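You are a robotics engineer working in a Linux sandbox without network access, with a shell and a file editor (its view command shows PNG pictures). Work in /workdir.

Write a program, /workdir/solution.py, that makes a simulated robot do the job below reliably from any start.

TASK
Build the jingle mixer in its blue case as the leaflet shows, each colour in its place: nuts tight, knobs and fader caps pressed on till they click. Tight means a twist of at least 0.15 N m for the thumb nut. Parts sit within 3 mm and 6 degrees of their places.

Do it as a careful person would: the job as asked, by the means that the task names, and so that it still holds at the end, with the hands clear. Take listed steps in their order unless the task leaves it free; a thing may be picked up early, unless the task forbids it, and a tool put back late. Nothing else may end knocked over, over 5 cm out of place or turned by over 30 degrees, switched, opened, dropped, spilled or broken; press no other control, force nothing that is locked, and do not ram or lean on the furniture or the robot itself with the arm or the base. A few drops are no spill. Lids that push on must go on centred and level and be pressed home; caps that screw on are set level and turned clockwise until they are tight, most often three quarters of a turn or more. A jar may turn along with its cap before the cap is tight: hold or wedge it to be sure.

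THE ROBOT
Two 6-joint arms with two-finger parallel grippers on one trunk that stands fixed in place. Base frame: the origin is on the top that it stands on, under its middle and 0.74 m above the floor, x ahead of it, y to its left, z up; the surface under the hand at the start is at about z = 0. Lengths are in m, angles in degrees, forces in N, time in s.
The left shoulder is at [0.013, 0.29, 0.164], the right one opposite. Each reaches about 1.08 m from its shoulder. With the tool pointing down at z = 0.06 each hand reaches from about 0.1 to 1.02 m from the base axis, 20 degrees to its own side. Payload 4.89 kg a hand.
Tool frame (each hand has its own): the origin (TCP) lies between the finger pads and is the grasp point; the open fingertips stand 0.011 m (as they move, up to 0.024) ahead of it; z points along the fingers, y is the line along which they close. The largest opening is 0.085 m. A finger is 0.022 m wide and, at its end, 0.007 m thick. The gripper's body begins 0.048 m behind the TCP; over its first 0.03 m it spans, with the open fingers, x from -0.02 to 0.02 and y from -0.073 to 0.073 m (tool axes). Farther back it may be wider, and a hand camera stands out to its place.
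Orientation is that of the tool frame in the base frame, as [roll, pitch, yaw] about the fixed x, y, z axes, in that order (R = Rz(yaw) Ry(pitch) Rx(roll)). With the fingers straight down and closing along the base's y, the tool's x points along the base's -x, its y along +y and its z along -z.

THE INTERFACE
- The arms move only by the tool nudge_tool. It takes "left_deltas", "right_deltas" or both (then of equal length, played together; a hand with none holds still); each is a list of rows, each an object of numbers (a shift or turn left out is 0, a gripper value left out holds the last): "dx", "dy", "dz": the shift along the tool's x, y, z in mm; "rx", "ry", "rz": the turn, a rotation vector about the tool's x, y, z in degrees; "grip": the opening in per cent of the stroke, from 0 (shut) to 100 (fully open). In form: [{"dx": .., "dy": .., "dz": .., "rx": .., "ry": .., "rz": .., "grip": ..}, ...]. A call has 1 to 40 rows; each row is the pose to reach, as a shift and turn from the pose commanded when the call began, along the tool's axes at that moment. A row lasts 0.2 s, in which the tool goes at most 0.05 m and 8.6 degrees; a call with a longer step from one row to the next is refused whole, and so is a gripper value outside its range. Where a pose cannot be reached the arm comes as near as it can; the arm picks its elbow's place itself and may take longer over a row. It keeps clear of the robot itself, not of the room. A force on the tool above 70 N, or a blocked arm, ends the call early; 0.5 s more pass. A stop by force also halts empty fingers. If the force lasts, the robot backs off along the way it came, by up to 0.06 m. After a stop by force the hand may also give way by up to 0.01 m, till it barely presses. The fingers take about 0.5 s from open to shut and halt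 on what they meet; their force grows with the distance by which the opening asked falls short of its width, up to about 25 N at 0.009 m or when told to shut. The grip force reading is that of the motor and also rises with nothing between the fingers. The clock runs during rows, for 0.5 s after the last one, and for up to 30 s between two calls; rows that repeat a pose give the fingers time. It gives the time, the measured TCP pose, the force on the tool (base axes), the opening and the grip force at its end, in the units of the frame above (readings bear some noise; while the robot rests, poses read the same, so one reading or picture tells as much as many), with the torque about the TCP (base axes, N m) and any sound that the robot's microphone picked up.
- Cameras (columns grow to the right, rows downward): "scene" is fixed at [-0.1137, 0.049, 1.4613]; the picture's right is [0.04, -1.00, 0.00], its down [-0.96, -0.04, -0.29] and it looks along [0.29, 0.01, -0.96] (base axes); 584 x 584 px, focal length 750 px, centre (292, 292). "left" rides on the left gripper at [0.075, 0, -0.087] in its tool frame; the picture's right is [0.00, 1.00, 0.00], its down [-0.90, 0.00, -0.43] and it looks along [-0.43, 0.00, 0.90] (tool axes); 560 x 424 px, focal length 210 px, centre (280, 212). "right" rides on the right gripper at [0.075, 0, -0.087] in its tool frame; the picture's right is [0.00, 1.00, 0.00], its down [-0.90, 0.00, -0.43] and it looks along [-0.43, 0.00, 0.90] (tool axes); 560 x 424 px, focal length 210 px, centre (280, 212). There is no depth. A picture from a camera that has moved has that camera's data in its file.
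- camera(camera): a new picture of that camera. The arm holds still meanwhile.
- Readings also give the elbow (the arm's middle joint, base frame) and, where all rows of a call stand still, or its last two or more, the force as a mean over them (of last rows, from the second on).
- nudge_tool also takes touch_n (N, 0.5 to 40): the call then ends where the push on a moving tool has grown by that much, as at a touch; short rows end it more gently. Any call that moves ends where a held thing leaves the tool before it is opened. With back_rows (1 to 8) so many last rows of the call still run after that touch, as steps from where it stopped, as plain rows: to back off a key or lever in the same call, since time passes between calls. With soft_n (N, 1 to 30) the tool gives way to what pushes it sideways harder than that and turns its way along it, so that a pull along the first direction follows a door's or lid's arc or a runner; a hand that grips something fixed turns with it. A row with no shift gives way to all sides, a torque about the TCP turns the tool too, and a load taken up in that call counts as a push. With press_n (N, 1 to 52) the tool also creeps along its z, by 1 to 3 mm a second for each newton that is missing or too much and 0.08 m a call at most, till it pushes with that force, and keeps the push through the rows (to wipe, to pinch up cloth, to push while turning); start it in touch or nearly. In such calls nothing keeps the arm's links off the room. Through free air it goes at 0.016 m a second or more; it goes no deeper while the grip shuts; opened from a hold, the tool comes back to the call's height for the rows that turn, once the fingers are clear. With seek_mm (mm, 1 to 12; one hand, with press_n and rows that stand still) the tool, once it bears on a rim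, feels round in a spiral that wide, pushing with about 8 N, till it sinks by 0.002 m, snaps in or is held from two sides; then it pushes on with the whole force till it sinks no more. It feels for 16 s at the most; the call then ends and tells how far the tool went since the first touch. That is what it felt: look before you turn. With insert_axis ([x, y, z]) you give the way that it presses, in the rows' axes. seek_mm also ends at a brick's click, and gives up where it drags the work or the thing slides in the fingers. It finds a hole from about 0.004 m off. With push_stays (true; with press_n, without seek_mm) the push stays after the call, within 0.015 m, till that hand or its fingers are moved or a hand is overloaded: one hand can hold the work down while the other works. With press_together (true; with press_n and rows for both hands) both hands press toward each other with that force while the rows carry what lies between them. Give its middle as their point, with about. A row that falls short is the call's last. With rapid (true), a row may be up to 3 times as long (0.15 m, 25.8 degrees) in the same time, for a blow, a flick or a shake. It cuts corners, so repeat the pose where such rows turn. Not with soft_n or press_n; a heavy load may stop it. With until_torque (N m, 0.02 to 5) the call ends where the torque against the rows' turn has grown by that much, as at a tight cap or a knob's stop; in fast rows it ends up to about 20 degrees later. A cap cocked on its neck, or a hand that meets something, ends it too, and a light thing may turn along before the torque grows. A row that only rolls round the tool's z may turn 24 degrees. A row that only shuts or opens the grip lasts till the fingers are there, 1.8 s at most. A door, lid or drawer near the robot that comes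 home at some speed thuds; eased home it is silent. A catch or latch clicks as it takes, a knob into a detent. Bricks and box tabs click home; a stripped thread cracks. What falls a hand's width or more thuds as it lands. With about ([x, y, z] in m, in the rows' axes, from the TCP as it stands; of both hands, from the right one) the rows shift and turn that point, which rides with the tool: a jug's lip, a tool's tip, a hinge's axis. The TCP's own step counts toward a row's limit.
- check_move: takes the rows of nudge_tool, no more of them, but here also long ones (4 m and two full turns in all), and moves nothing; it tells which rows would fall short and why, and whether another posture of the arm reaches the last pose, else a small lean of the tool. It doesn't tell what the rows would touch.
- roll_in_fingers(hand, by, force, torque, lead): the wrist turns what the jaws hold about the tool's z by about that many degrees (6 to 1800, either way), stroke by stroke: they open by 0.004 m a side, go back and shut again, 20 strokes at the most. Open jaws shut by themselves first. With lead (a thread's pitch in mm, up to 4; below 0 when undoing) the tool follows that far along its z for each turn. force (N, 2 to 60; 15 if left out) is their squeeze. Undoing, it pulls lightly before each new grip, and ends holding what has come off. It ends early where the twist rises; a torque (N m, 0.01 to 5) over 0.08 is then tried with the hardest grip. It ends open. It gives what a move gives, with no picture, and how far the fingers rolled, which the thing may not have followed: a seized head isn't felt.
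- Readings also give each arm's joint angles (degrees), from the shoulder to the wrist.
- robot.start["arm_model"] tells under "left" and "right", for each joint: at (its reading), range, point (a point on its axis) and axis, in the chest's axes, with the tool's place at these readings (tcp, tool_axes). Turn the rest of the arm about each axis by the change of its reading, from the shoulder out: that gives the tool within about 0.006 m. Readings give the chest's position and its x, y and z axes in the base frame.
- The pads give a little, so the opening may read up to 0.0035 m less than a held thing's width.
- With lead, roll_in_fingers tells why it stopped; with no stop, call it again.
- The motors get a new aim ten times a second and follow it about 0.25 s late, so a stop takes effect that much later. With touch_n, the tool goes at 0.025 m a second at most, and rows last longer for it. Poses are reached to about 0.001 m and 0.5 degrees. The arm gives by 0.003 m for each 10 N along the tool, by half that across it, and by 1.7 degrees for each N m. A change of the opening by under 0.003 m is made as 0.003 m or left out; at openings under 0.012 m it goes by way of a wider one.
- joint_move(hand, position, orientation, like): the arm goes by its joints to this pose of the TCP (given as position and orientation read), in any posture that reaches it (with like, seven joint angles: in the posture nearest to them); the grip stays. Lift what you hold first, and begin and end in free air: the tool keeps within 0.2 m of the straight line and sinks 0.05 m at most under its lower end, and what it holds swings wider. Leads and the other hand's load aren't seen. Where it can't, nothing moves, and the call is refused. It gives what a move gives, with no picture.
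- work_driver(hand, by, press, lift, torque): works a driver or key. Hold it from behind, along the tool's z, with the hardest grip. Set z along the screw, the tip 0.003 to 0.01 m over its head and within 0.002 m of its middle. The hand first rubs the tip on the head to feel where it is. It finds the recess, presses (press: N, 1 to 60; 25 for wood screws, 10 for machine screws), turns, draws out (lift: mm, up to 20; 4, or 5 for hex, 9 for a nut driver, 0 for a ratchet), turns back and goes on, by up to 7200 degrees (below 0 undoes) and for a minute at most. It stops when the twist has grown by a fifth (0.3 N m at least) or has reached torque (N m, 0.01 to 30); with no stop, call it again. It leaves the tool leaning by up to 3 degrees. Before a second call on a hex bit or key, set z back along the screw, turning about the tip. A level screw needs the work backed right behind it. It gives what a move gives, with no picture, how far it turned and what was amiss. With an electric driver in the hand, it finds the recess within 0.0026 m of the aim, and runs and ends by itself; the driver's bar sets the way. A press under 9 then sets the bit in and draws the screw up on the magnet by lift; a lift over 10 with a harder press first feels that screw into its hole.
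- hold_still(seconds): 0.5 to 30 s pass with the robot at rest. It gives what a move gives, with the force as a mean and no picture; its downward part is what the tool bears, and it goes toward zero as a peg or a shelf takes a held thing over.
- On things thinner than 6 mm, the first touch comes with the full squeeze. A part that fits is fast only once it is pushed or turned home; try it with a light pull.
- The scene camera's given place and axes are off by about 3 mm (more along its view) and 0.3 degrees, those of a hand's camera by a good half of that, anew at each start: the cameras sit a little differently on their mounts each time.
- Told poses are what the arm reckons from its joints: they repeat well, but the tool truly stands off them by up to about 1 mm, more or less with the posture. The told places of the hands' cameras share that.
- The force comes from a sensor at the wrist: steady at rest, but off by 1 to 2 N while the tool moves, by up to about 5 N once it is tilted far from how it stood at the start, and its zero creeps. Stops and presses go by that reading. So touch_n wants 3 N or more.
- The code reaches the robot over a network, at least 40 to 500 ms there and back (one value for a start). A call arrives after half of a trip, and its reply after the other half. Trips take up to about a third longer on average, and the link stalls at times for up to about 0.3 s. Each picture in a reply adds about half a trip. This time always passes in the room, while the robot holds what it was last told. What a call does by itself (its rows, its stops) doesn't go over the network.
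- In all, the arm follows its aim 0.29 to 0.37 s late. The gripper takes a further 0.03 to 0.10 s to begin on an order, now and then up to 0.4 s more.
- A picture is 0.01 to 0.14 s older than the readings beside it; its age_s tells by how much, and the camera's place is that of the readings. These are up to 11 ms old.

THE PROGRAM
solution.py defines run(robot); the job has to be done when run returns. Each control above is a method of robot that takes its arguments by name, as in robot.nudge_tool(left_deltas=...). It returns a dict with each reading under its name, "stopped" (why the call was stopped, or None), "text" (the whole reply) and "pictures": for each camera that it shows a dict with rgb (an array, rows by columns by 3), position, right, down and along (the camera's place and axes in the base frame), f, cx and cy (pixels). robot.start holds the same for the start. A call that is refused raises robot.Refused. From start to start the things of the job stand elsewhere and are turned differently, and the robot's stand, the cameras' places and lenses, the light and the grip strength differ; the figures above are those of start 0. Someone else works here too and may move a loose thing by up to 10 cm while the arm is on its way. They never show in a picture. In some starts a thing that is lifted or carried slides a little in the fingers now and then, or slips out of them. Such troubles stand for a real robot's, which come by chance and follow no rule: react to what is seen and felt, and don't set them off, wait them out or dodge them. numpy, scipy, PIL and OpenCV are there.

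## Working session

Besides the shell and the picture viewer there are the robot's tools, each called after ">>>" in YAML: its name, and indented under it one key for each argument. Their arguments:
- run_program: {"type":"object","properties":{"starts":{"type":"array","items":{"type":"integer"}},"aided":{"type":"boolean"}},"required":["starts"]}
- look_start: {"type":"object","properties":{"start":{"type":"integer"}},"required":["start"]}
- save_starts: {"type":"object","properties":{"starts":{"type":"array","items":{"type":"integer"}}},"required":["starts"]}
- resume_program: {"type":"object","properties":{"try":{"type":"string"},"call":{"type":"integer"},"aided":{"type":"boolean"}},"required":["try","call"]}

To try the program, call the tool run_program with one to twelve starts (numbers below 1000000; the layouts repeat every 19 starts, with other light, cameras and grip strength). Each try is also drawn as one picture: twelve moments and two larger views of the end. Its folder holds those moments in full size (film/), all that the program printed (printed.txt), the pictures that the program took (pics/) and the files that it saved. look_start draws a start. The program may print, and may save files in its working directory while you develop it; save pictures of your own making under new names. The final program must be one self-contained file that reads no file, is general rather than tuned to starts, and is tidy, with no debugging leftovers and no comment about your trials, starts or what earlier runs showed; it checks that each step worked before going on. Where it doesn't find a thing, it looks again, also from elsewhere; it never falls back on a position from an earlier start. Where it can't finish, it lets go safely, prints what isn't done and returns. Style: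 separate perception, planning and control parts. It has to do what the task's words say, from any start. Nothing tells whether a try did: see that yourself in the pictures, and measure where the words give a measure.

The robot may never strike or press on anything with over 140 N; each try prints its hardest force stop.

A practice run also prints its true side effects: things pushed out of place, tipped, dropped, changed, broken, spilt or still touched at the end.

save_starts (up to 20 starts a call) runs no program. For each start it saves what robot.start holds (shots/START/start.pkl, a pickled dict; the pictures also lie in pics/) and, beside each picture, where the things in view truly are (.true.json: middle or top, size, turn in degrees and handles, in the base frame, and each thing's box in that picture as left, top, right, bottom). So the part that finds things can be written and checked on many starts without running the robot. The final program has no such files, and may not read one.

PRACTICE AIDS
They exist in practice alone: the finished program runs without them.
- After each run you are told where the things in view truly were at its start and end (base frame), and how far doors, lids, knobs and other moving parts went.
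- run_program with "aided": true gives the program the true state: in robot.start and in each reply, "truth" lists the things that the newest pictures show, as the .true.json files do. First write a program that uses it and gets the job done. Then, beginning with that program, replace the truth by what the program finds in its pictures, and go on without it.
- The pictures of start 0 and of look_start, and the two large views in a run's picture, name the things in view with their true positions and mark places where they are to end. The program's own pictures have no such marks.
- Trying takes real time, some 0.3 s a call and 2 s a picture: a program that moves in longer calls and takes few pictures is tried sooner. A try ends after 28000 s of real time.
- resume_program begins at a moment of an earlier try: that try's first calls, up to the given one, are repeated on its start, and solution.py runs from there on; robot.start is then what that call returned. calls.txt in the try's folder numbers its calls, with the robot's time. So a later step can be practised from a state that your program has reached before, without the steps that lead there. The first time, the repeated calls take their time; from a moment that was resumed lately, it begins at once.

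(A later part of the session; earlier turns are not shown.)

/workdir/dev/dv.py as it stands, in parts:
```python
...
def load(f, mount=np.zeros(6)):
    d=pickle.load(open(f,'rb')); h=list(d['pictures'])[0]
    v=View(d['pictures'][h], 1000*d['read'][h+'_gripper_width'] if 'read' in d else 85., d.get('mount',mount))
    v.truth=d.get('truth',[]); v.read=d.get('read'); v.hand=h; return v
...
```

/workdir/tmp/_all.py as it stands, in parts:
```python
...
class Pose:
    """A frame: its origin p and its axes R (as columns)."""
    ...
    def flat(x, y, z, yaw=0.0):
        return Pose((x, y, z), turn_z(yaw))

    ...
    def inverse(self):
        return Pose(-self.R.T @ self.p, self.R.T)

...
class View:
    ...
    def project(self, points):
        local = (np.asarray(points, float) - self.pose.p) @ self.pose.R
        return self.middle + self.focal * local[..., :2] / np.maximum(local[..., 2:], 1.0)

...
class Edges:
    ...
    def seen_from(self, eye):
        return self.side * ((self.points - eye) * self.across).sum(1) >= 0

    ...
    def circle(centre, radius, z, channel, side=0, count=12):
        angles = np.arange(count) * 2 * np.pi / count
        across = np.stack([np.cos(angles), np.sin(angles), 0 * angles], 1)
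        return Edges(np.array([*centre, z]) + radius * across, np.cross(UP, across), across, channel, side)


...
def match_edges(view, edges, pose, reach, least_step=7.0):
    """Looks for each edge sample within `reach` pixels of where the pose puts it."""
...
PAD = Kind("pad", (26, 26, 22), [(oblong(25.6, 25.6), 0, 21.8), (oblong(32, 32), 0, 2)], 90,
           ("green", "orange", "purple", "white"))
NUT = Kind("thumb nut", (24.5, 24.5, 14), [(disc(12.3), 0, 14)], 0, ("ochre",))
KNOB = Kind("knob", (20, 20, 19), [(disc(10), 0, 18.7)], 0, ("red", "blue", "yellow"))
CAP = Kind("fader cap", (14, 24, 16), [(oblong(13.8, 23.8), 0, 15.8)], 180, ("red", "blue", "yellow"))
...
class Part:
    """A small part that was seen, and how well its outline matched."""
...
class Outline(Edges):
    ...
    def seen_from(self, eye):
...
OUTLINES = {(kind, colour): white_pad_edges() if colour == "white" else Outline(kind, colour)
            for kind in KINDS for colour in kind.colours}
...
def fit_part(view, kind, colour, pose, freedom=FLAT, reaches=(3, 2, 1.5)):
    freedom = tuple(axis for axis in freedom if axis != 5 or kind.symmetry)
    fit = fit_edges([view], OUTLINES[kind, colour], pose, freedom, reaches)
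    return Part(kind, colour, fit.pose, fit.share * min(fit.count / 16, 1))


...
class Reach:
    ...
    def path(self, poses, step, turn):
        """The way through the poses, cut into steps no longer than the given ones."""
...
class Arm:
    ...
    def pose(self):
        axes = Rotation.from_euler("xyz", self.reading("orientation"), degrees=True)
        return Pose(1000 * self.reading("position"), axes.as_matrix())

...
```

```bash
cd /workdir; cat dev/p2b_parts.py dev/p3a_reach.py
```

```text
# ======================================================================================
# Perception: the small parts
# ======================================================================================

PAINT = {"red": (200, 55, 52), "orange": (230, 125, 48), "ochre": (170, 130, 45), "yellow": (225, 190, 55),
         "green": (62, 130, 68), "blue": (62, 100, 180), "purple": (100, 62, 138), "white": (225, 225, 222)}
WARM = ("orange", "ochre", "yellow")
HUES = {("red",): (-18, 13), WARM: (13, 75), ("green",): (95, 160), ("blue",): (205, 240), ("purple",): (250, 295)}


def oblong(width, length):
    return np.array([(1, 1), (-1, 1), (-1, -1), (1, -1)]) * (width / 2, length / 2)


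def disc(radius, corners=24):
    angles = np.arange(corners) * 2 * np.pi / corners
    return radius * np.stack([np.cos(angles), np.sin(angles)], 1)


@dataclass(eq=False)
class Kind:
    """A kind of small part, as prisms (outline, foot, top) round the middle of its foot.

    It looks the same after a turn by `symmetry`, or after any turn if that is 0."""
    name: str
    size: tuple
    prisms: list
    symmetry: float
    colours: tuple

    @property
    def height(self):
        return self.size[2]

    @property
    def corners(self):
        return [np.array([(*corner, z) for corner in outline for z in (foot, top)])
                for outline, foot, top in self.prisms]


PAD = Kind("pad", (26, 26, 22), [(oblong(25.6, 25.6), 0, 21.8), (oblong(32, 32), 0, 2)], 90,
           ("green", "orange", "purple", "white"))
NUT = Kind("thumb nut", (24.5, 24.5, 14), [(disc(12.3), 0, 14)], 0, ("ochre",))
KNOB = Kind("knob", (20, 20, 19), [(disc(10), 0, 18.7)], 0, ("red", "blue", "yellow"))
CAP = Kind("fader cap", (14, 24, 16), [(oblong(13.8, 23.8), 0, 15.8)], 180, ("red", "blue", "yellow"))
KINDS = (PAD, NUT, KNOB, CAP)


@dataclass(eq=False)
class Part:
    """A small part that was seen, and how well its outline matched."""
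    kind: Kind
    colour: str
    pose: Pose
    quality: float = 1.0

    @property
    def middle(self):
        return self.pose((0, 0, self.kind.height / 2))


def tint(colours):
    """Colours freed of their brightness."""
    return unit(np.asarray(colours, float) + 8)


class Outline(Edges):
    """The silhouette of a coloured part, found by its tint."""

    def __init__(self, kind, colour):
        self.kind = kind
        samples = []
        for index, (outline, foot, top) in enumerate(kind.prisms):
            corners = np.c_[outline, np.zeros(len(outline))]
            sides = np.roll(corners, -1, 0) - corners
            walls = unit(np.cross(sides, UP))
            for corner, side, wall, before in zip(corners, sides, walls, np.roll(walls, 1, 0)):
                for start, span, face in ((top, side, UP), (foot, side, -UP), (foot, (top - foot) * UP, before)):
                    count = round(norm(span) / 2.6)
                    samples += [(corner + start * UP + (k + 1) / (count + 1) * span, unit(span), wall, face, index)
                                for k in range(count)]
        points, along, self.wall, self.face, self.prism = map(np.array, zip(*samples))
        super().__init__(points, along, self.wall + self.face, unit(tint(PAINT[colour]) - tint((200, 190, 170))))

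    def seen_from(self, eye):
        sight = eye - self.points
        seen = ((sight * self.wall).sum(1) > 0) != ((sight * self.face).sum(1) > 0)
        if len(self.kind.prisms) > 1:
            for index, corners in enumerate(self.kind.corners):
                bounds = (np.array([corners.min(0), corners.max(0)])[:, None] - self.points) / (sight + 1e-9)
                seen &= (self.prism == index) | (bounds.min(0).max(1) > bounds.max(0).min(1))
        return seen

    def prepare(self, colours):
        return 255 * tint(colours)


def white_pad_edges():
    """A white pad has no tint, but its top is brighter than its sides and than what is behind it."""
    return Edges.rectangle((0, 0), (24.6, 24.6), PAD.height - 0.3, (0.2, 0.3, 0.5), pitch=2.6)


OUTLINES = {(kind, colour): white_pad_edges() if colour == "white" else Outline(kind, colour)
            for kind in KINDS for colour in kind.colours}


def hue_saturation_value(colours):
    hsv = cv2.cvtColor(np.float32(colours).reshape(-1, 1, 3) / 255, cv2.COLOR_RGB2HSV).reshape(np.shape(colours))
    return (hsv[..., 0] + 40) % 360 - 40, hsv[..., 1], hsv[..., 2]


def colour_blobs(view):
    """Patches of the parts' colours: the colours that each may be, and its pixels."""
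    hue, saturation, value = hue_saturation_value(cv2.GaussianBlur(view.rgb, (0, 0), 0.7))
    lit = view.free & (value > 0.13)
    wood = saturation[lit & (hue > 25) & (hue < 55) & (saturation > 0.2) & (saturation < 0.5)]
    above_wood = (np.median(wood) if len(wood) > 3000 else 0.35) + 0.2 - 0.1 * (hue > 50)
    for colours, (low, high) in HUES.items():
        mask = lit & (hue >= low) & (hue < high) & (saturation > (above_wood if colours == WARM else 0.33))
        mask = cv2.morphologyEx(mask.astype(np.uint8), cv2.MORPH_OPEN, np.ones((3, 3)))
        mask = cv2.morphologyEx(mask, cv2.MORPH_CLOSE, np.ones((3, 3)))
        for contour in cv2.findContours(mask, cv2.RETR_EXTERNAL, cv2.CHAIN_APPROX_NONE)[0]:
            if 30 < cv2.contourArea(contour) < 12000:
                yield colours, contour[:, 0]


def silhouette(view, kind, pose):
    return cv2.convexHull(view.project(pose(np.vstack(kind.corners))).astype(np.float32))


def centroid(polygon):
    moments = cv2.moments(polygon)
    return np.array([moments["m10"], moments["m01"]]) / max(moments["m00"], 1e-9)


def overlay(view, kind, pose, hull):
    """Slides the pose till the part's silhouette lies on the hull; gives the overlap and that pose."""
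    z = pose((0, 0, kind.height / 2))[2]
    pose = pose.shifted(view.at_height(centroid(hull), z) - view.at_height(centroid(silhouette(view, kind, pose)), z))
    shape = silhouette(view, kind, pose)
    shared = cv2.intersectConvexConvex(shape, hull)[0]
    return shared / (cv2.contourArea(shape) + cv2.contourArea(hull) - shared), pose


def darkness(view, pose, inner, outer):
    """How much darker the inner points of a part look than the outer ones, as a share."""
    inside, outside = (np.median(view.colours(view.project(pose(points))).max(-1)) for points in (inner, outer))
    return 1 - inside / max(outside, 1)


def ring(radius, z):
    return np.c_[disc(radius, 8), np.full(8, z)]


def plausibility(view, part):
    """From 0 to 1, by the hue of the part's top and by the hole that only a nut has there."""
    top = part.kind.height
    hue = np.median(hue_saturation_value(view.colours(view.project(part.pose(ring(5.5, top)))))[0])
    doubt = max(abs(hue - hue_saturation_value(PAINT[part.colour])[0]) - 6, 0) / 60
    has_hole = darkness(view, part.pose, ring(1, top), ring(6, top)) > 0.22
    if part.kind is not CAP and has_hole != (part.kind is NUT):
        doubt += 0.3
    return max(1 - doubt, 0)


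def fit_part(view, kind, colour, pose, freedom=FLAT, reaches=(3, 2, 1.5)):
    freedom = tuple(axis for axis in freedom if axis != 5 or kind.symmetry)
    fit = fit_edges([view], OUTLINES[kind, colour], pose, freedom, reaches)
    return Part(kind, colour, fit.pose, fit.share * min(fit.count / 16, 1))


def coloured_parts(view, support):
    """Upright coloured parts. support(point) is the height on which a part stands there, or None."""
    for colours, contour in colour_blobs(view):
        hull = cv2.convexHull((contour[:, None] + oblong(0.8, 0.8)).reshape(-1, 2).astype(np.float32))
        foot = support(view.at_height(centroid(hull), 12))
        if foot is None:
            continue
        guesses = []
        for kind in KINDS:
            for colour in set(colours) & set(kind.colours):
                x, y, _ = view.at_height(centroid(hull), foot + kind.height / 2)
                overlap, pose = max((overlay(view, kind, Pose.flat(x, y, foot, yaw), hull)
                                     for yaw in np.arange(0, kind.symmetry or 1, 10)), key=lambda pair: pair[0])
                if overlap > 0.55:
                    part = fit_part(view, kind, colour, pose)
                    part.quality = (part.quality + overlap) / 2 * plausibility(view, part)
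                    guesses.append(part)
        if guesses:
            yield max(guesses, key=lambda part: part.quality)


def white_pads(view, support, pitch=1.5):
    """Bright, colourless squares of a pad's size."""
    grid = plane_grid(Pose(view.at_height(view.middle - (0, 70), PAD.height + 2)), 240, 240, pitch)
    image, shown = view.resample(grid)
    pale = np.log(cv2.GaussianBlur(image, (0, 0), 0.8).min(2) + 20)
    small, large = (cv2.morphologyEx(pale, cv2.MORPH_OPEN, cv2.getStructuringElement(cv2.MORPH_ELLIPSE, (n, n)))
                    for n in (11, 21))
    score = cv2.blur(np.minimum(small - large, 0.2) * shown, (15, 15)) * (hue_saturation_value(image)[1] < 0.2)
    peaks = np.argwhere((score == cv2.dilate(score, np.ones((21, 21)))) & (score > 0.02))
    spots = [grid[row, column] for row, column in sorted(peaks, key=lambda peak: -score[tuple(peak)])]
    for spot in [spot for spot in spots if support(spot) is not None][:4]:
        x, y, _ = view.at_height(view.project(spot), support(spot) + PAD.height)
        fits = [fit_part(view, PAD, "white", Pose.flat(x, y, support(spot), yaw)) for yaw in (0, 30, 60)]
        yield max(fits, key=lambda part: part.quality)


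def spot_parts(view, support, least_quality=0.66):
    found = itertools.chain(coloured_parts(view, support), white_pads(view, support))
    return [part for part in found if part.quality > least_quality]


def colour_costs(colours, names):
    return norm(tint(colours)[:, None] - tint([PAINT[name] for name in names]))


def read_plan(view, leaflet):
    """The colours that the leaflet's plan gives to the frames, shafts and levers, or None."""
    def colour_at(place):
        pixels = view.project(leaflet(on_plan(ring(4, 0) * (0.7, 1.3, 1) + (*place, 0))))
        return np.median(view.colours(pixels), 0) if view.shows(pixels).all() else np.zeros(3)

    grey = np.mean([colour_at(place) for place in ((18, 28), (61, -72), (97, 30), (-100, -35))], 0)
    plan = {}
    for kind, places in ((PAD, FRAMES), (KNOB, SHAFTS), (CAP, LEVERS)):
        names = kind.colours * (len(places) // len(kind.colours))
        costs = colour_costs([colour_at(place) * (170, 168, 158) / (grey + 1) for place in places], names)
        rows, columns = linear_sum_assignment(costs)
        regret = costs[:, columns] - costs[rows, columns][:, None]
        if any(names[columns[i]] != names[columns[j]] and regret[i, j] + regret[j, i] < 0.1
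               for i, j in itertools.combinations(rows, 2)):
            return None
        plan[kind] = [names[column] for column in columns]
    return plan


# ======================================================================================
# Planning
# ======================================================================================

TIP = 23.7
WRIST_BACK = 242.0
FINGERS_DOWN = np.diag([-1.0, 1.0, -1.0])


def hand_pose(position, yaw=0.0, pitch=0.0):
    """Fingers down. At yaw 0 the camera is on the robot's side; pitch tips the fingers ahead."""
    return Pose(position, turn_z(yaw) @ rotation((0, -pitch, 0)) @ FINGERS_DOWN)


def hand_yaw(pose):
    R = pose.R @ FINGERS_DOWN
    return math.degrees(math.atan2(R[1, 0] - R[0, 1], R[0, 0] + R[1, 1]))


class Reach:
    """A rough model of one arm: which way it heads for a pose, and how its wrist must turn."""

    def __init__(self, model):
        points = 1000 * np.array(model["point"])
        self.base = points[0, :2]
        self.offset = (points[5] - points[0]) @ model["axis"][1]

    def radius(self, pose):
        return norm(pose((0, 0, -WRIST_BACK))[:2] - self.base)

    def heading(self, pose):
        x, y = pose((0, 0, -WRIST_BACK))[:2] - self.base
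        return math.degrees(math.atan2(y, x) - math.asin(np.clip(self.offset / math.hypot(x, y), -1, 1)))

    def roll(self, pose):
        return wrap(hand_yaw(pose) - self.heading(pose))

    def likely(self, pose):
        return 240 < self.radius(pose) < 890 and abs(self.roll(pose)) < 165

    def between(self, start, end, fractions):
        """Poses on the way, with the wrist turning the way round that its range allows."""
        yaws = [self.heading(pose) + self.roll(pose) for pose in (start, end)]
        leans = [rotation_vector(turn_z(-yaw) @ pose.R @ FINGERS_DOWN) for yaw, pose in zip(yaws, (start, end))]
        return [Pose(start.p + f * (end.p - start.p),
                     turn_z(yaws[0] + f * (yaws[1] - yaws[0]))
                     @ rotation(leans[0] + f * (leans[1] - leans[0])) @ FINGERS_DOWN) for f in fractions]

    def path(self, poses, step, turn):
        """The way through the poses, cut into steps no longer than the given ones."""
        path = []
        for start, end in itertools.pairwise(poses):
            rough = self.between(start, end, np.linspace(0, 1, 9))
            swing = 8 * max(a.angle(b) for a, b in itertools.pairwise(rough))
            count = max(1, math.ceil(start.distance(end) / step), math.ceil(swing / turn))
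            path += self.between(start, end, np.arange(1, count + 1) / count)
        return path
```

```bash
cd /workdir; cat dev/p4a_control.py dev/dbg.py dev/dv.py dev/vw.py dev/mk.sh dev/lg.sh tmp/t5.py tmp/t6.py
```

```text
# ======================================================================================
# Control
# ======================================================================================

OPEN = 85.0


class Setback(Exception):
    """A step did not go as planned."""


class Rig:
    """The robot, with its newest readings."""

    def __init__(self, robot):
        self.robot = robot
        self.readings = robot.start
        self.left, self.right = Arm(self, "left"), Arm(self, "right")

    def call(self, control, **arguments):
        try:
            self.readings = getattr(self.robot, control)(**arguments)
        except self.robot.Refused as refusal:
            raise Setback(f"the robot refused a move: {refusal}") from refusal
        return self.readings


class Arm:
    """One arm with its gripper and camera. aim is the pose that it was last told to reach."""

    def __init__(self, rig, side):
        self.rig, self.side = rig, side
        self.reach = Reach(rig.robot.start["arm_model"][side])
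        self.aim = self.pose
        self.mount = np.zeros(6)

    def reading(self, name):
        return np.array(self.rig.readings[f"{self.side}_{name}"], float)

    @property
    def pose(self):
        axes = Rotation.from_euler("xyz", self.reading("orientation"), degrees=True)
        return Pose(1000 * self.reading("position"), axes.as_matrix())

    @property
    def opening(self):
        return 1000 * float(self.reading("gripper_width"))

    def look(self):
        picture = self.rig.robot.camera(camera=self.side)["pictures"][self.side]
        return View(picture, self.opening, self.mount)

    def rows(self, path, grip):
        rows = []
        for pose in path:
            step = self.aim.inverse() @ pose
            row = dict(zip(("dx", "dy", "dz", "rx", "ry", "rz"), map(float, (*step.p, *rotation_vector(step.R)))))
            rows.append(row if grip is None else {**row, "grip": float(100 * grip / OPEN)})
        return {f"{self.side}_deltas": rows}

    def reaches(self, *poses, grip=None):
        rows = self.rows(self.reach.path([self.aim, *poses], 400, 60), grip)
        try:
            return "fall short" not in self.rig.robot.check_move(**rows)["text"]
        except self.rig.robot.Refused:
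            return False

    def follow(self, path, grip=None, **options):
        """Runs the path, one pose a row. Returns why it was stopped, or None."""
        while path:
            count = next((i for i, pose in enumerate(path) if i == 40 or self.aim.angle(pose) > 170), len(path))
            reply = self.rig.call("nudge_tool", **self.rows(path[:count], grip), **options)
            self.aim, path = path[count - 1], path[count:]
            if reply["stopped"] or "press_n" in options or "out of reach" in reply["text"]:
                self.aim = self.pose
                return reply["stopped"] or ("out of reach" if "out of reach" in reply["text"] else None)
        return None

    def move(self, *poses, step=40.0, turn=8.0, rest=0, grip=None, **options):
        path = self.reach.path([self.aim, *poses], step, turn)
        return self.follow(path + path[-1:] * rest, grip, **options)

    def grip(self, opening):
        self.follow([self.aim] * 2, opening)



import pickle, time
np.set_printoptions(suppress=True, linewidth=200, precision=2)
_STD = ('t:', 'left_', 'right_', 'chest', 'left joints', 'right joints')
_N = [0]; _T0 = time.time()
_LOG = open('log.txt', 'w')
def log(*a): print(*a, file=_LOG, flush=True)
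def ps(p): return f'{p.p.round(1)} yaw {p.yaw:.2f} tilt {p.tilt:.2f}'
def hs(p): return f'{p.p.round(1)} yaw {hand_yaw(p):.1f} lean {np.degrees(p.R[:2,2]).round(1)}'
class _Spy:
    def __init__(s, robot):
        s._r = robot; s.start = robot.start; s.Refused = robot.Refused; s.last = robot.start; s.truth = []
        if 'left_position' not in s.start: s.start = robot.hold_still(seconds=0.5); _N[0] += 1
        if 'arm_model' not in s.start:
            s.start = dict(s.start, arm_model={h: dict(point=[[.06, k*.42, 0]]+[[.5, k*(.42-.1336), 0]]*6, axis=[[0, 1, 0]]*7) for h, k in (('left', 1), ('right', -1))})
    def __getattr__(s, name):
        def f(**kw):
            _N[0] += 1
            r = getattr(s._r, name)(**kw)
            if name == 'camera':
                c = kw['camera']; s.truth = r.get('truth', [])
                m = getattr(_RIG[0], c).mount if c != 'scene' else None
                pickle.dump(dict(r, read={k: v for k, v in s.last.items() if k not in ('pictures', 'truth')}, mount=m), open(f'v{_N[0]:03d}.pkl', 'wb'))
                log(_N[0], 'camera', c)
            elif name == 'check_move': log(_N[0], 'check', r['text'][:110])
            else:
                s.last = r
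                h = kw.get('hand') or ('left' if 'left_deltas' in kw else 'right')
                P = Pose(1000*np.array(r[h+'_position']), Rotation.from_euler('xyz', r[h+'_orientation'], degrees=True).as_matrix())
                ex = [l.replace("the force on the tool changed by as much as was asked; the commanded pose now lies on the row's line, as far along as the tool got",'TOUCH').replace('stopped in row','stop') for l in r['text'].split('\n') if not l.startswith(_STD)]
                log(_N[0], f"t{r['t']:.0f}/{time.time()-_T0:.0f}", h[0], name[:5], {k: v for k, v in kw.items() if 'deltas' not in k and k != 'hand'} or '', hs(P), 'F', r[h+'_force'], 'T', r[h+'_wrist_torque'], 'w', round(1000*r[h+'_gripper_width'], 1), r[h+'_finger_force'], ex or '')
            return r
        return f
_RIG = [None]
_init = Rig.__init__
def _new(s, robot): _RIG[0] = s; _init(s, _Spy(robot))
Rig.__init__ = _new
def truth(*names):
    T = [t for t in _RIG[0].robot.truth if any(n in t['name'] for n in names)]
    for t in T: log('   true', t['name'], t['centre'], t['yaw'], t['tilt'], t['foot_top_z'])
    return T
import sys, glob, pickle, time
src=''.join(open(f).read() for f in sorted(glob.glob('/workdir/dev/p[0-9]*.py')))
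open('/workdir/tmp/_all.py','w').write(src)
sys.path.insert(0,'/workdir/tmp')
from _all import *
np.set_printoptions(suppress=True, linewidth=200, precision=2)
def load(f, mount=np.zeros(6)):
    d=pickle.load(open(f,'rb')); h=list(d['pictures'])[0]
    v=View(d['pictures'][h], 1000*d['read'][h+'_gripper_width'] if 'read' in d else 85., d.get('mount',mount))
    v.truth=d.get('truth',[]); v.read=d.get('read'); v.hand=h; return v
def ps(p): return f'{p.p.round(1)} yaw {p.yaw:.1f} tilt {p.tilt:.1f}'
def tr(v,name): return [t for t in v.truth if name in t['name']]
import sys,cv2,numpy as np,pickle,glob,os
# vw.py cols scale crop(x0,y0,x1,y1 or -) run n...   -> tmp/a.png
cols,sc,crop,run=int(sys.argv[1]),float(sys.argv[2]),sys.argv[3],sys.argv[4]
run=max(glob.glob('/workdir/runs/*'),key=os.path.getmtime) if run=='-' else glob.glob(f'/workdir/runs/{run}')[0]
F=[f'{run}/v{int(n):03d}.pkl' for n in sys.argv[5:]] or sorted(glob.glob(run+'/v*.pkl'))
I=[]
for f in F:
    im=list(pickle.load(open(f,'rb'))['pictures'].values())[0]['rgb'][::-1,::-1,::-1]
    if crop!='-': x0,y0,x1,y1=map(int,crop.split(',')); im=im[y0:y1,x0:x1]
    im=cv2.resize(im,None,fx=sc,fy=sc,interpolation=cv2.INTER_CUBIC if sc>1 else cv2.INTER_AREA)
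    cv2.putText(im,f[-8:-4],(5,15),0,0.5,(255,255,0),1); I.append(im)
while len(I)%cols: I.append(I[0]*0)
cv2.imwrite('/workdir/tmp/a.png',np.vstack([np.hstack(I[i:i+cols]) for i in range(0,len(I),cols)]))
#!/bin/sh
cd /workdir; cat dev/p[0-9]*.py dev/dbg.py "$@" > solution.py
#!/bin/sh
# last run's log
cd /workdir; d=$(ls -dt runs/*/ | head -1); echo $d; grep -v camera $d/log.txt | sed 's/ T \[[^]]*\]//; s/nudge//' | cut -c1-${1:-170}
import sys; sys.path.insert(0,'/workdir/dev')
from dv import *
import collections
W={}
for s in range(1,20):
    v=load(f'survey/{s}/R0.pkl'); t0=time.time(); L=LEAFLET.find(v); dt=time.time()-t0
    case=CASE.find(load(f'survey/{s}/L1.pkl'))
    pl=L and read_plan(v,L)
    V=[load(f'survey/{s}/R{i}.pkl') for i in range(5)]
    T=TRAY.find(V[2]) or TRAY.find(V[3])
    m=calibrate_mount(V,TRAY.edges,T) if T else None
    f=fit_edges(V,TRAY.edges,T,LEVEL); fl=fit_edges(V[:1],LEAFLET.edges,L,LEVEL) if L else None
    print(s,L and ((L.p-case.p).round(),round(L.yaw),round(fl.share,2)),round(dt,1),pl and ' '.join(''.join(c[0] for c in x) for x in pl.values()),'tray',(f.pose.p-case.p*(1,1,0)).round(),round(f.pose.yaw),round(f.share,2),m)
    W[s]=dict(case=(case.p,case.R),leaf=fl and (fl.pose.p,fl.pose.R),tray=(f.pose.p,f.pose.R),mount=m)
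pickle.dump(W,open('tmp/W.pkl','wb'))
import sys; sys.path.insert(0,'/workdir/dev')
from dv import *
import collections
W=pickle.load(open('tmp/W.pkl','rb'))
Q=collections.defaultdict(list); OUT={}
for s in range(1,20):
    w=W[s]; tray=Pose(*w['tray']).inverse(); case=Pose(*w['case']).inverse(); leaf=Pose(*w['leaf']).levelled().inverse()
    def support(p):
        if (abs(case(p)[:2])<(140,90)).all() or (abs(leaf(p)[0])<215 and leaf(p)[1]>0) or not(-130<p[0]<620 and -520<p[1]<150): return None
        return 4. if (abs(tray(p)[:2])<(135,125)).all() else 0.
    G=[]; t0=time.time()
    for i in (1,2,3,4):
        v=load(f'survey/{s}/R{i}.pkl',w['mount'])
        for p in spot_parts(v,support,0.5):
            if norm(p.pose.p[:2]-v.pose.p[:2])>240: continue
            g=[g for g in G if g[0].pose.distance(p.pose)<12]
            if g: g[0].append(p)
            else: G.append([p])
    C=collections.Counter(); notes=[]; OUT[s]=[]
    for g in G:
        b=max(g,key=lambda p:p.quality); k=(b.kind.name[-3:],b.colour)
        if b.quality>0.7: C[k]+=1; Q[k]+=[(p.quality,p.pose.distance(b.pose),abs(wrap(p.pose.yaw-b.pose.yaw,b.kind.symmetry or 1e-3))) for p in g if p.kind is b.kind]; OUT[s].append((b.kind.name,b.colour,b.pose.p,b.pose.yaw))
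        if b.quality<=0.7 or len({(p.kind,p.colour) for p in g})>1: notes.append((b.pose.p[:2].round().tolist(),[f'{p.kind.name[-3:]}{p.colour[:2]}{p.quality:.2f}' for p in g]))
    exp={(k.name[-3:],c):{PAD:1,NUT:4,KNOB:2,CAP:1}[k] for k in KINDS for c in k.colours}
    print(s,round(time.time()-t0,1),{k:C[k]-n for k,n in exp.items() if C[k]!=n},*notes)
for k,a in Q.items(): a=np.array(a); print(k,np.percentile(a[:,0],[0,5,50]),np.percentile(a[:,1],[90,100]),np.percentile(a[:,2],[90,100]))
pickle.dump(OUT,open('tmp/parts.pkl','wb'))
```

```bash
cd /workdir; python3 - <<'E'
import sys; sys.path.insert(0,'dev')
from dv import *
v=load('survey/3/R2.pkl')
for t in v.truth: print({k:t[k] for k in t if k not in('box',)})
E
ls shots | head -30; ls shots/3 shots/3/pics; cat tmp/grid.py
```

```text
{'name': 'circuit board', 'centre': [0.326, 0.386, 0.032], 'size': [0.259, 0.159, 0.031], 'yaw': -91.0, 'tilt': 0, 'foot_top_z': [0.016, 0.047]}
{'name': 'front panel', 'centre': [0.521, 0.383, 0.029], 'size': [0.27, 0.17, 0.025], 'yaw': -91.0, 'tilt': 0, 'foot_top_z': [0.016, 0.041]}
{'name': 'green jingle pad', 'centre': [0.435, -0.272, 0.015], 'size': [0.032, 0.032, 0.022], 'yaw': -90.0, 'tilt': 0, 'foot_top_z': [0.004, 0.026]}
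{'name': 'orange jingle pad', 'centre': [0.435, -0.144, 0.015], 'size': [0.032, 0.032, 0.022], 'yaw': -90.0, 'tilt': 0, 'foot_top_z': [0.004, 0.026]}
{'name': 'purple jingle pad', 'centre': [0.435, -0.336, 0.015], 'size': [0.032, 0.032, 0.022], 'yaw': -90.0, 'tilt': 0, 'foot_top_z': [0.004, 0.026]}
{'name': 'white jingle pad', 'centre': [0.506, -0.27, 0.011], 'size': [0.032, 0.032, 0.022], 'yaw': -141.0, 'tilt': 0, 'foot_top_z': [0.0, 0.022]}
{'name': 'thumb nut', 'centre': [0.375, -0.144, 0.011], 'size': [0.025, 0.025, 0.014], 'yaw': -90.0, 'tilt': 0, 'foot_top_z': [0.004, 0.018]}
{'name': 'thumb nut', 'centre': [0.428, -0.197, 0.011], 'size': [0.025, 0.025, 0.014], 'yaw': -124.0, 'tilt': 0, 'foot_top_z': [0.004, 0.018]}
{'name': 'thumb nut', 'centre': [0.375, -0.272, 0.011], 'size': [0.025, 0.025, 0.014], 'yaw': -90.0, 'tilt': 0, 'foot_top_z': [0.004, 0.018]}
{'name': 'thumb nut', 'centre': [0.375, -0.336, 0.011], 'size': [0.025, 0.025, 0.014], 'yaw': -90.0, 'tilt': 0, 'foot_top_z': [0.004, 0.018]}
{'name': 'red knob', 'centre': [0.318, -0.14, 0.014], 'size': [0.02, 0.02, 0.019], 'yaw': -90.0, 'tilt': 0, 'foot_top_z': [0.004, 0.023]}
{'name': 'red knob', 'centre': [0.32, -0.226, 0.014], 'size': [0.02, 0.02, 0.019], 'yaw': -26.0, 'tilt': 0, 'foot_top_z': [0.004, 0.023]}
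{'name': 'blue knob', 'centre': [0.373, -0.206, 0.014], 'size': [0.02, 0.02, 0.019], 'yaw': -24.0, 'tilt': 0, 'foot_top_z': [0.004, 0.023]}
{'name': 'blue knob', 'centre': [0.2, -0.068, 0.01], 'size': [0.02, 0.02, 0.019], 'yaw': -62.0, 'tilt': 0, 'foot_top_z': [0.0, 0.019]}
{'name': 'yellow knob', 'centre': [0.318, -0.19, 0.014], 'size': [0.02, 0.02, 0.019], 'yaw': -90.0, 'tilt': 0, 'foot_top_z': [0.004, 0.023]}
{'name': 'yellow knob', 'centre': [0.318, -0.34, 0.014], 'size': [0.02, 0.02, 0.019], 'yaw': -90.0, 'tilt': 0, 'foot_top_z': [0.004, 0.023]}
0
1
10
11
12
13
14
15
16
17
18
19
2
3
4
5
6
7
8
9
shots/3:
pics
start.pkl

shots/3/pics:
000_left.json
000_left.png
000_left.true.json
000_right.json
000_right.png
000_right.true.json
000_scene.json
000_scene.png
000_scene.true.json
import sys,cv2,numpy as np
# grid.py out cols scale files...   (hand pictures are turned upright)
out,cols,sc=sys.argv[1],int(sys.argv[2]),float(sys.argv[3])
I=[]
for f in sys.argv[4:]:
    im=cv2.imread(f)
    if im.shape[0]==424: im=im[::-1,::-1]
    im=cv2.resize(im,None,fx=sc,fy=sc,interpolation=cv2.INTER_CUBIC if sc>1 else cv2.INTER_AREA)
    cv2.putText(im,'/'.join(f.split('/')[-3:])[-34:],(5,15),0,0.5,(255,255,0),1)
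    I.append(im)
H=max(i.shape[0] for i in I);W=max(i.shape[1] for i in I)
I=[cv2.copyMakeBorder(i,0,H-i.shape[0],0,W-i.shape[1],0) for i in I]
while len(I)%cols: I.append(I[0]*0)
cv2.imwrite(out,np.vstack([np.hstack(I[i:i+cols]) for i in range(0,len(I),cols)]))
```

View /workdir/start0/pics/000_scene.png

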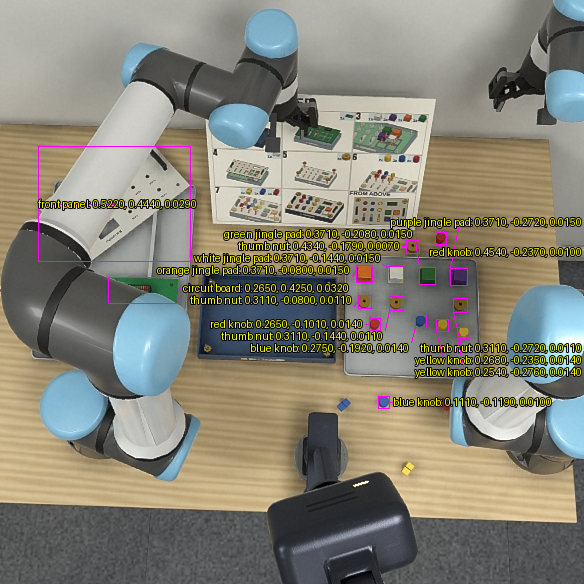

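```bash
cd /workdir; python3 tmp/grid.py tmp/a.png 2 1.5 survey/3/R1.png survey/7/R2.png survey/12/R2.png survey/16/R3.png; tail -c 2500 runs/024_start0/printed.txt; ls runs/024_start0 runs/008_start3
```

```text
runs/008_start3:
L1.pkl
L1.png
L2.pkl
L2.png
L3.pkl
L3.png
R0.pkl
R0.png
R1.pkl
R1.png
R2.pkl
R2.png
R3.pkl
R3.png
R4.pkl
R4.png
calls.txt
film
film.png
pics
printed.txt
solution.py

runs/024_start0:
calls.txt
film
film.png
log.txt
pics
printed.txt
solution.py
v002.pkl
v004.pkl
v007.pkl
v010.pkl
v013.pkl
v016.pkl
```

View /workdir/tmp/a.png

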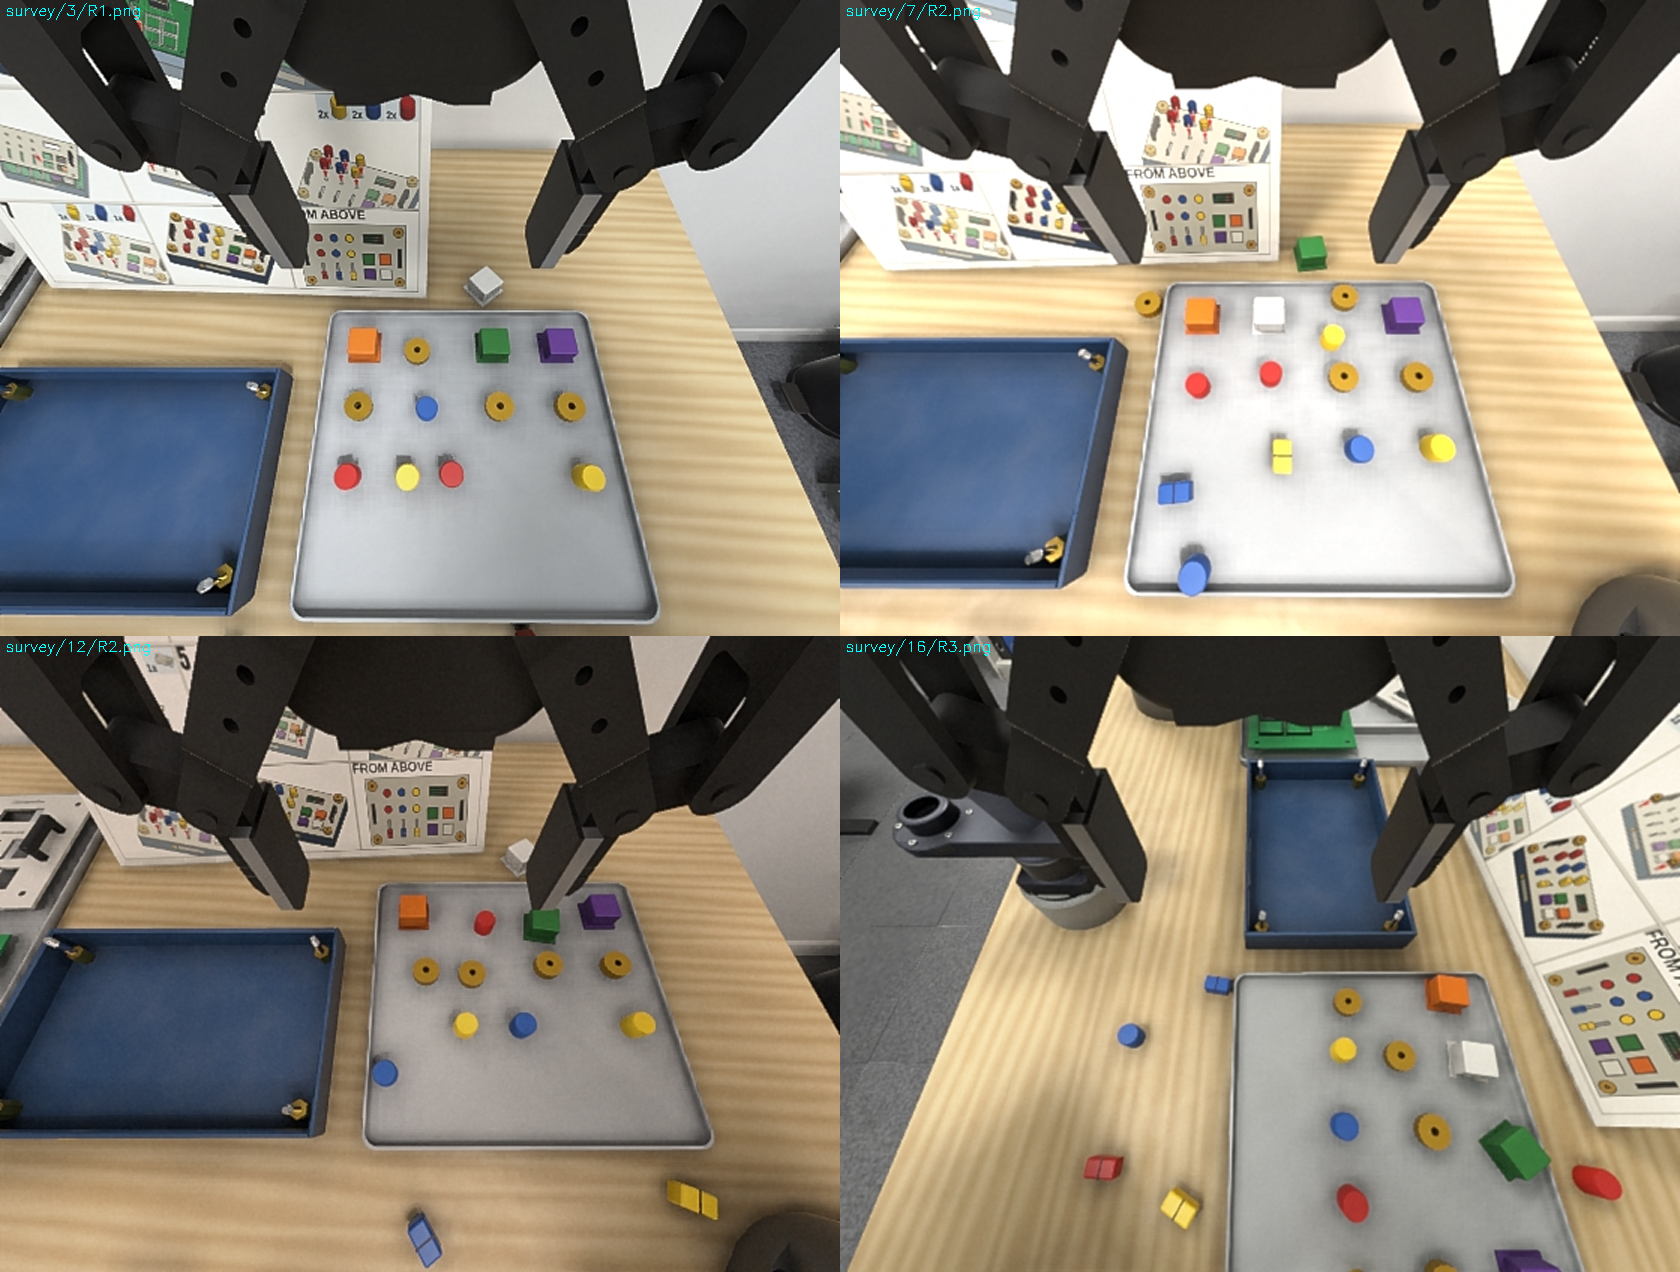

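```bash
cd /workdir; cat > tmp/ov.py <<'E'
import sys; sys.path.insert(0,'/workdir/dev')
from dv import *
W=pickle.load(open('/workdir/tmp/W.pkl','rb'))
def true_parts(v):
    for t in v.truth:
        n=t['name']
        for k,key in ((PAD,'pad'),(NUT,'nut'),(KNOB,'knob'),(CAP,'cap')):
            if key in n:
                yield Part(k,'ochre' if k is NUT else n.split()[0],Pose.flat(1000*t['centre'][0],1000*t['centre'][1],1000*t['foot_top_z'][0],t['yaw']))
def crop(v,part,S=7,H=18,pts=True,label=''):
    c=v.project(part.middle).round().astype(int)
    im=cv2.copyMakeBorder(v.rgb.astype(np.uint8),200,200,200,200,0)[c[1]-H+200:c[1]+H+200,c[0]-H+200:c[0]+H+200]
    im=cv2.resize(im,None,fx=S,fy=S,interpolation=cv2.INTER_CUBIC)[...,::-1].copy()
    f=lambda p:tuple((((p-c+H)+0.5)*S-0.5).round().astype(int).tolist())
    if pts:
        E=OUTLINES[part.kind,part.colour]
        for p in v.project(part.pose(E.points[E.seen_from(part.pose.inverse()(v.pose.p))])): cv2.circle(im,f(p),2,(0,0,0),-1)
        for p in match_edges(v,E,part.pose,2.5).pixels: cv2.circle(im,f(p),1,(255,255,0),-1)
    cv2.putText(im,label or f'{part.quality:.2f}',(3,14),0,0.5,(255,0,255),1)
    return im
def save(I,cols):
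    while len(I)%cols: I.append(I[0]*0)
    cv2.imwrite('/workdir/tmp/a.png',np.vstack([np.hstack(I[i:i+cols]) for i in range(0,len(I),cols)]))
if __name__=='__main__':
    I=[]
    for s,r in ((3,1),(7,2),(12,1),(16,1)):
        v=load(f'survey/{s}/R{r}.pkl',W[s]['mount']); seen=set()
        for p in true_parts(v):
            if (p.kind,p.colour) in seen or p.colour in('purple','blue'): continue
            seen.add((p.kind,p.colour))
            q=fit_part(v,p.kind,p.colour,p.pose); print(s,p.kind.name,p.colour,(q.pose.p-p.pose.p).round(1),round(q.pose.yaw-p.pose.yaw),round(q.quality,2))
            I.append(crop(v,q))
    save(I,6)
E
python3 tmp/ov.py
```

```text
3 pad green [ 0.4 -1.6  0. ] 0 0.7
3 pad orange [-0.3 -1.2  0. ] 0 0.93
3 pad white [-2.3 -1.   0. ] -2 0.67
3 thumb nut ochre [ 0.5 -0.2  0. ] 0 0.74
3 knob red [-0.4 -0.3  0. ] 0 0.76
3 knob yellow [-0.3 -1.7  0. ] 0 0.89
3 fader cap red [1.7 3.3 0. ] -23 0.14
7 pad green [-0.5  0.7  0. ] -4 0.6
7 pad orange [-0.4 -0.2  0. ] 2 0.84
7 pad white [ 0.1 -1.7  0. ] 0 0.5
7 thumb nut ochre [-1.   0.6  0. ] 0 0.68
7 knob red [0.1 0.6 0. ] 0 0.66
7 knob yellow [-0.2 -0.2  0. ] 0 0.74
12 pad green [0.7 0.3 0. ] 3 0.72
12 pad orange [0.6 0.4 0. ] 0 0.96
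12 pad white [-2.1  1.2  0. ] 0 0.5
12 thumb nut ochre [0.4 0.2 0. ] 0 1.0
12 knob red [0.7 0.8 0. ] 0 0.71
12 knob yellow [ 0.6 -0.1  0. ] 0 0.76
16 pad green [1.  0.7 0. ] 0 0.7
16 pad orange [0.5 2.1 0. ] 0 0.8
16 pad white [-1.4  1.9  0. ] 1 0.5
16 thumb nut ochre [-0.2  0.7  0. ] 0 1.0
16 knob red [1.1 0.7 0. ] 0 0.71
16 knob yellow [-0.2  0.5  0. ] 0 0.82Traceback (most recent call last):
  File "/workdir/tmp/ov.py", line 31, in <module>
    q=fit_part(v,p.kind,p.colour,p.pose); print(s,p.kind.name,p.colour,(q.pose.p-p.pose.p).round(1),round(q.pose.yaw-p.pose.yaw),round(q.quality,2))
  File "/workdir/tmp/_all.py", line 632, in fit_part
    fit = fit_edges([view], OUTLINES[kind, colour], pose, freedom, reaches)
                            ~~~~~~~~^^^^^^^^^^^^^^
KeyError: (Kind(name='knob', size=(20, 20, 19), prisms=[(array([[ 10.  ,   0.  ],
       [  9.66,   2.59],
       [  8.66,   5.  ],
       [  7.07,   7.07],
       [  5.  ,   8.66],
       [  2.59,   9.66],
       [  0.  ,  10.  ],
       [ -2.59,   9.66],
       [ -5.  ,   8.66],
       [ -7.07,   7.07],
       [ -8.66,   5.  ],
       [ -9.66,   2.59],
       [-10.  ,   0.  ],
       [ -9.66,  -2.59],
       [ -8.66,  -5.  ],
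       [ -7.07,  -7.07],
       [ -5.  ,  -8.66],
       [ -2.59,  -9.66],
       [ -0.  , -10.  ],
       [  2.59,  -9.66],
       [  5.  ,  -8.66],
       [  7.07,  -7.07],
       [  8.66,  -5.  ],
       [  9.66,  -2.59]]), 0, 18.7)], symmetry=0, colours=('red', 'blue', 'yellow')), 'mixer')
```

View /workdir/tmp/a.png

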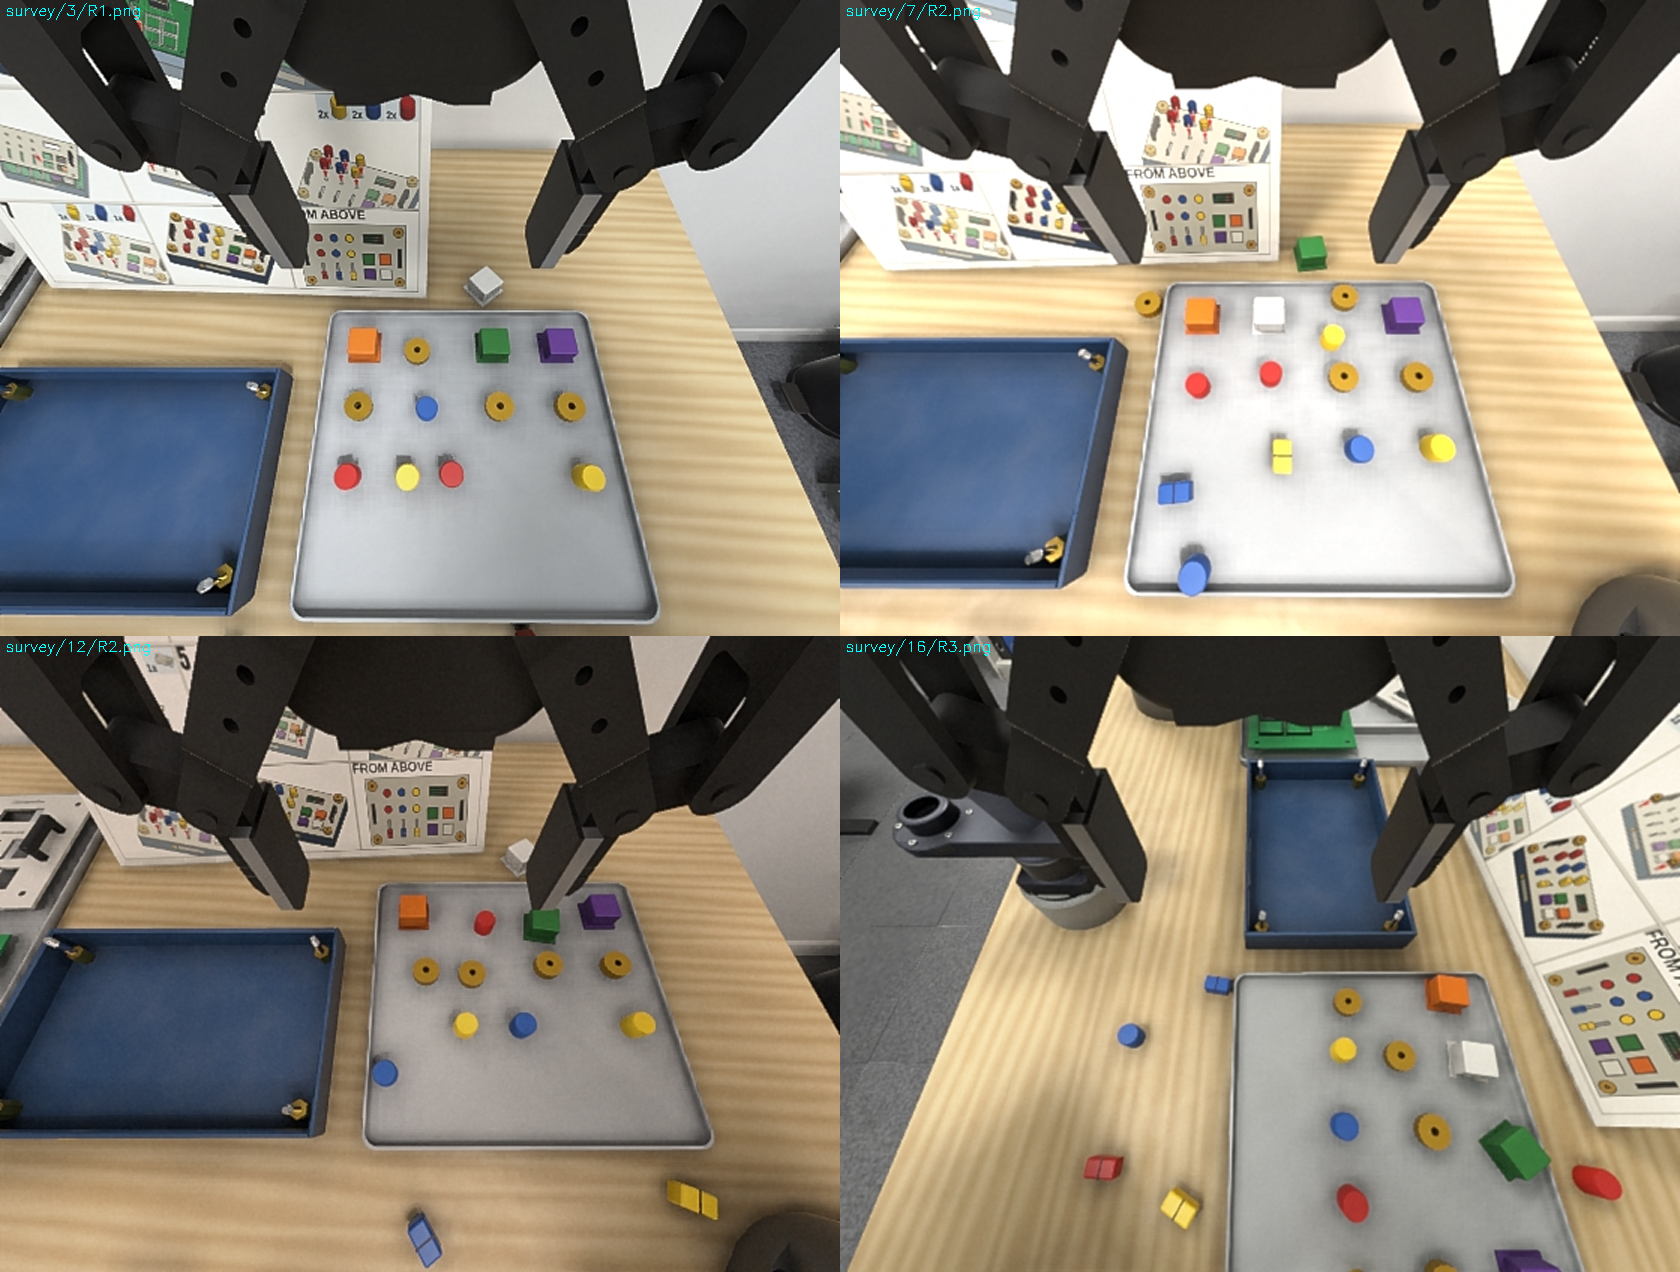

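```bash
cd /workdir; sed -i "s/if key in n:/if key in n and 'mixer' not in n:/" tmp/ov.py; python3 tmp/ov.py >/dev/null
```

```text
(no output)
```

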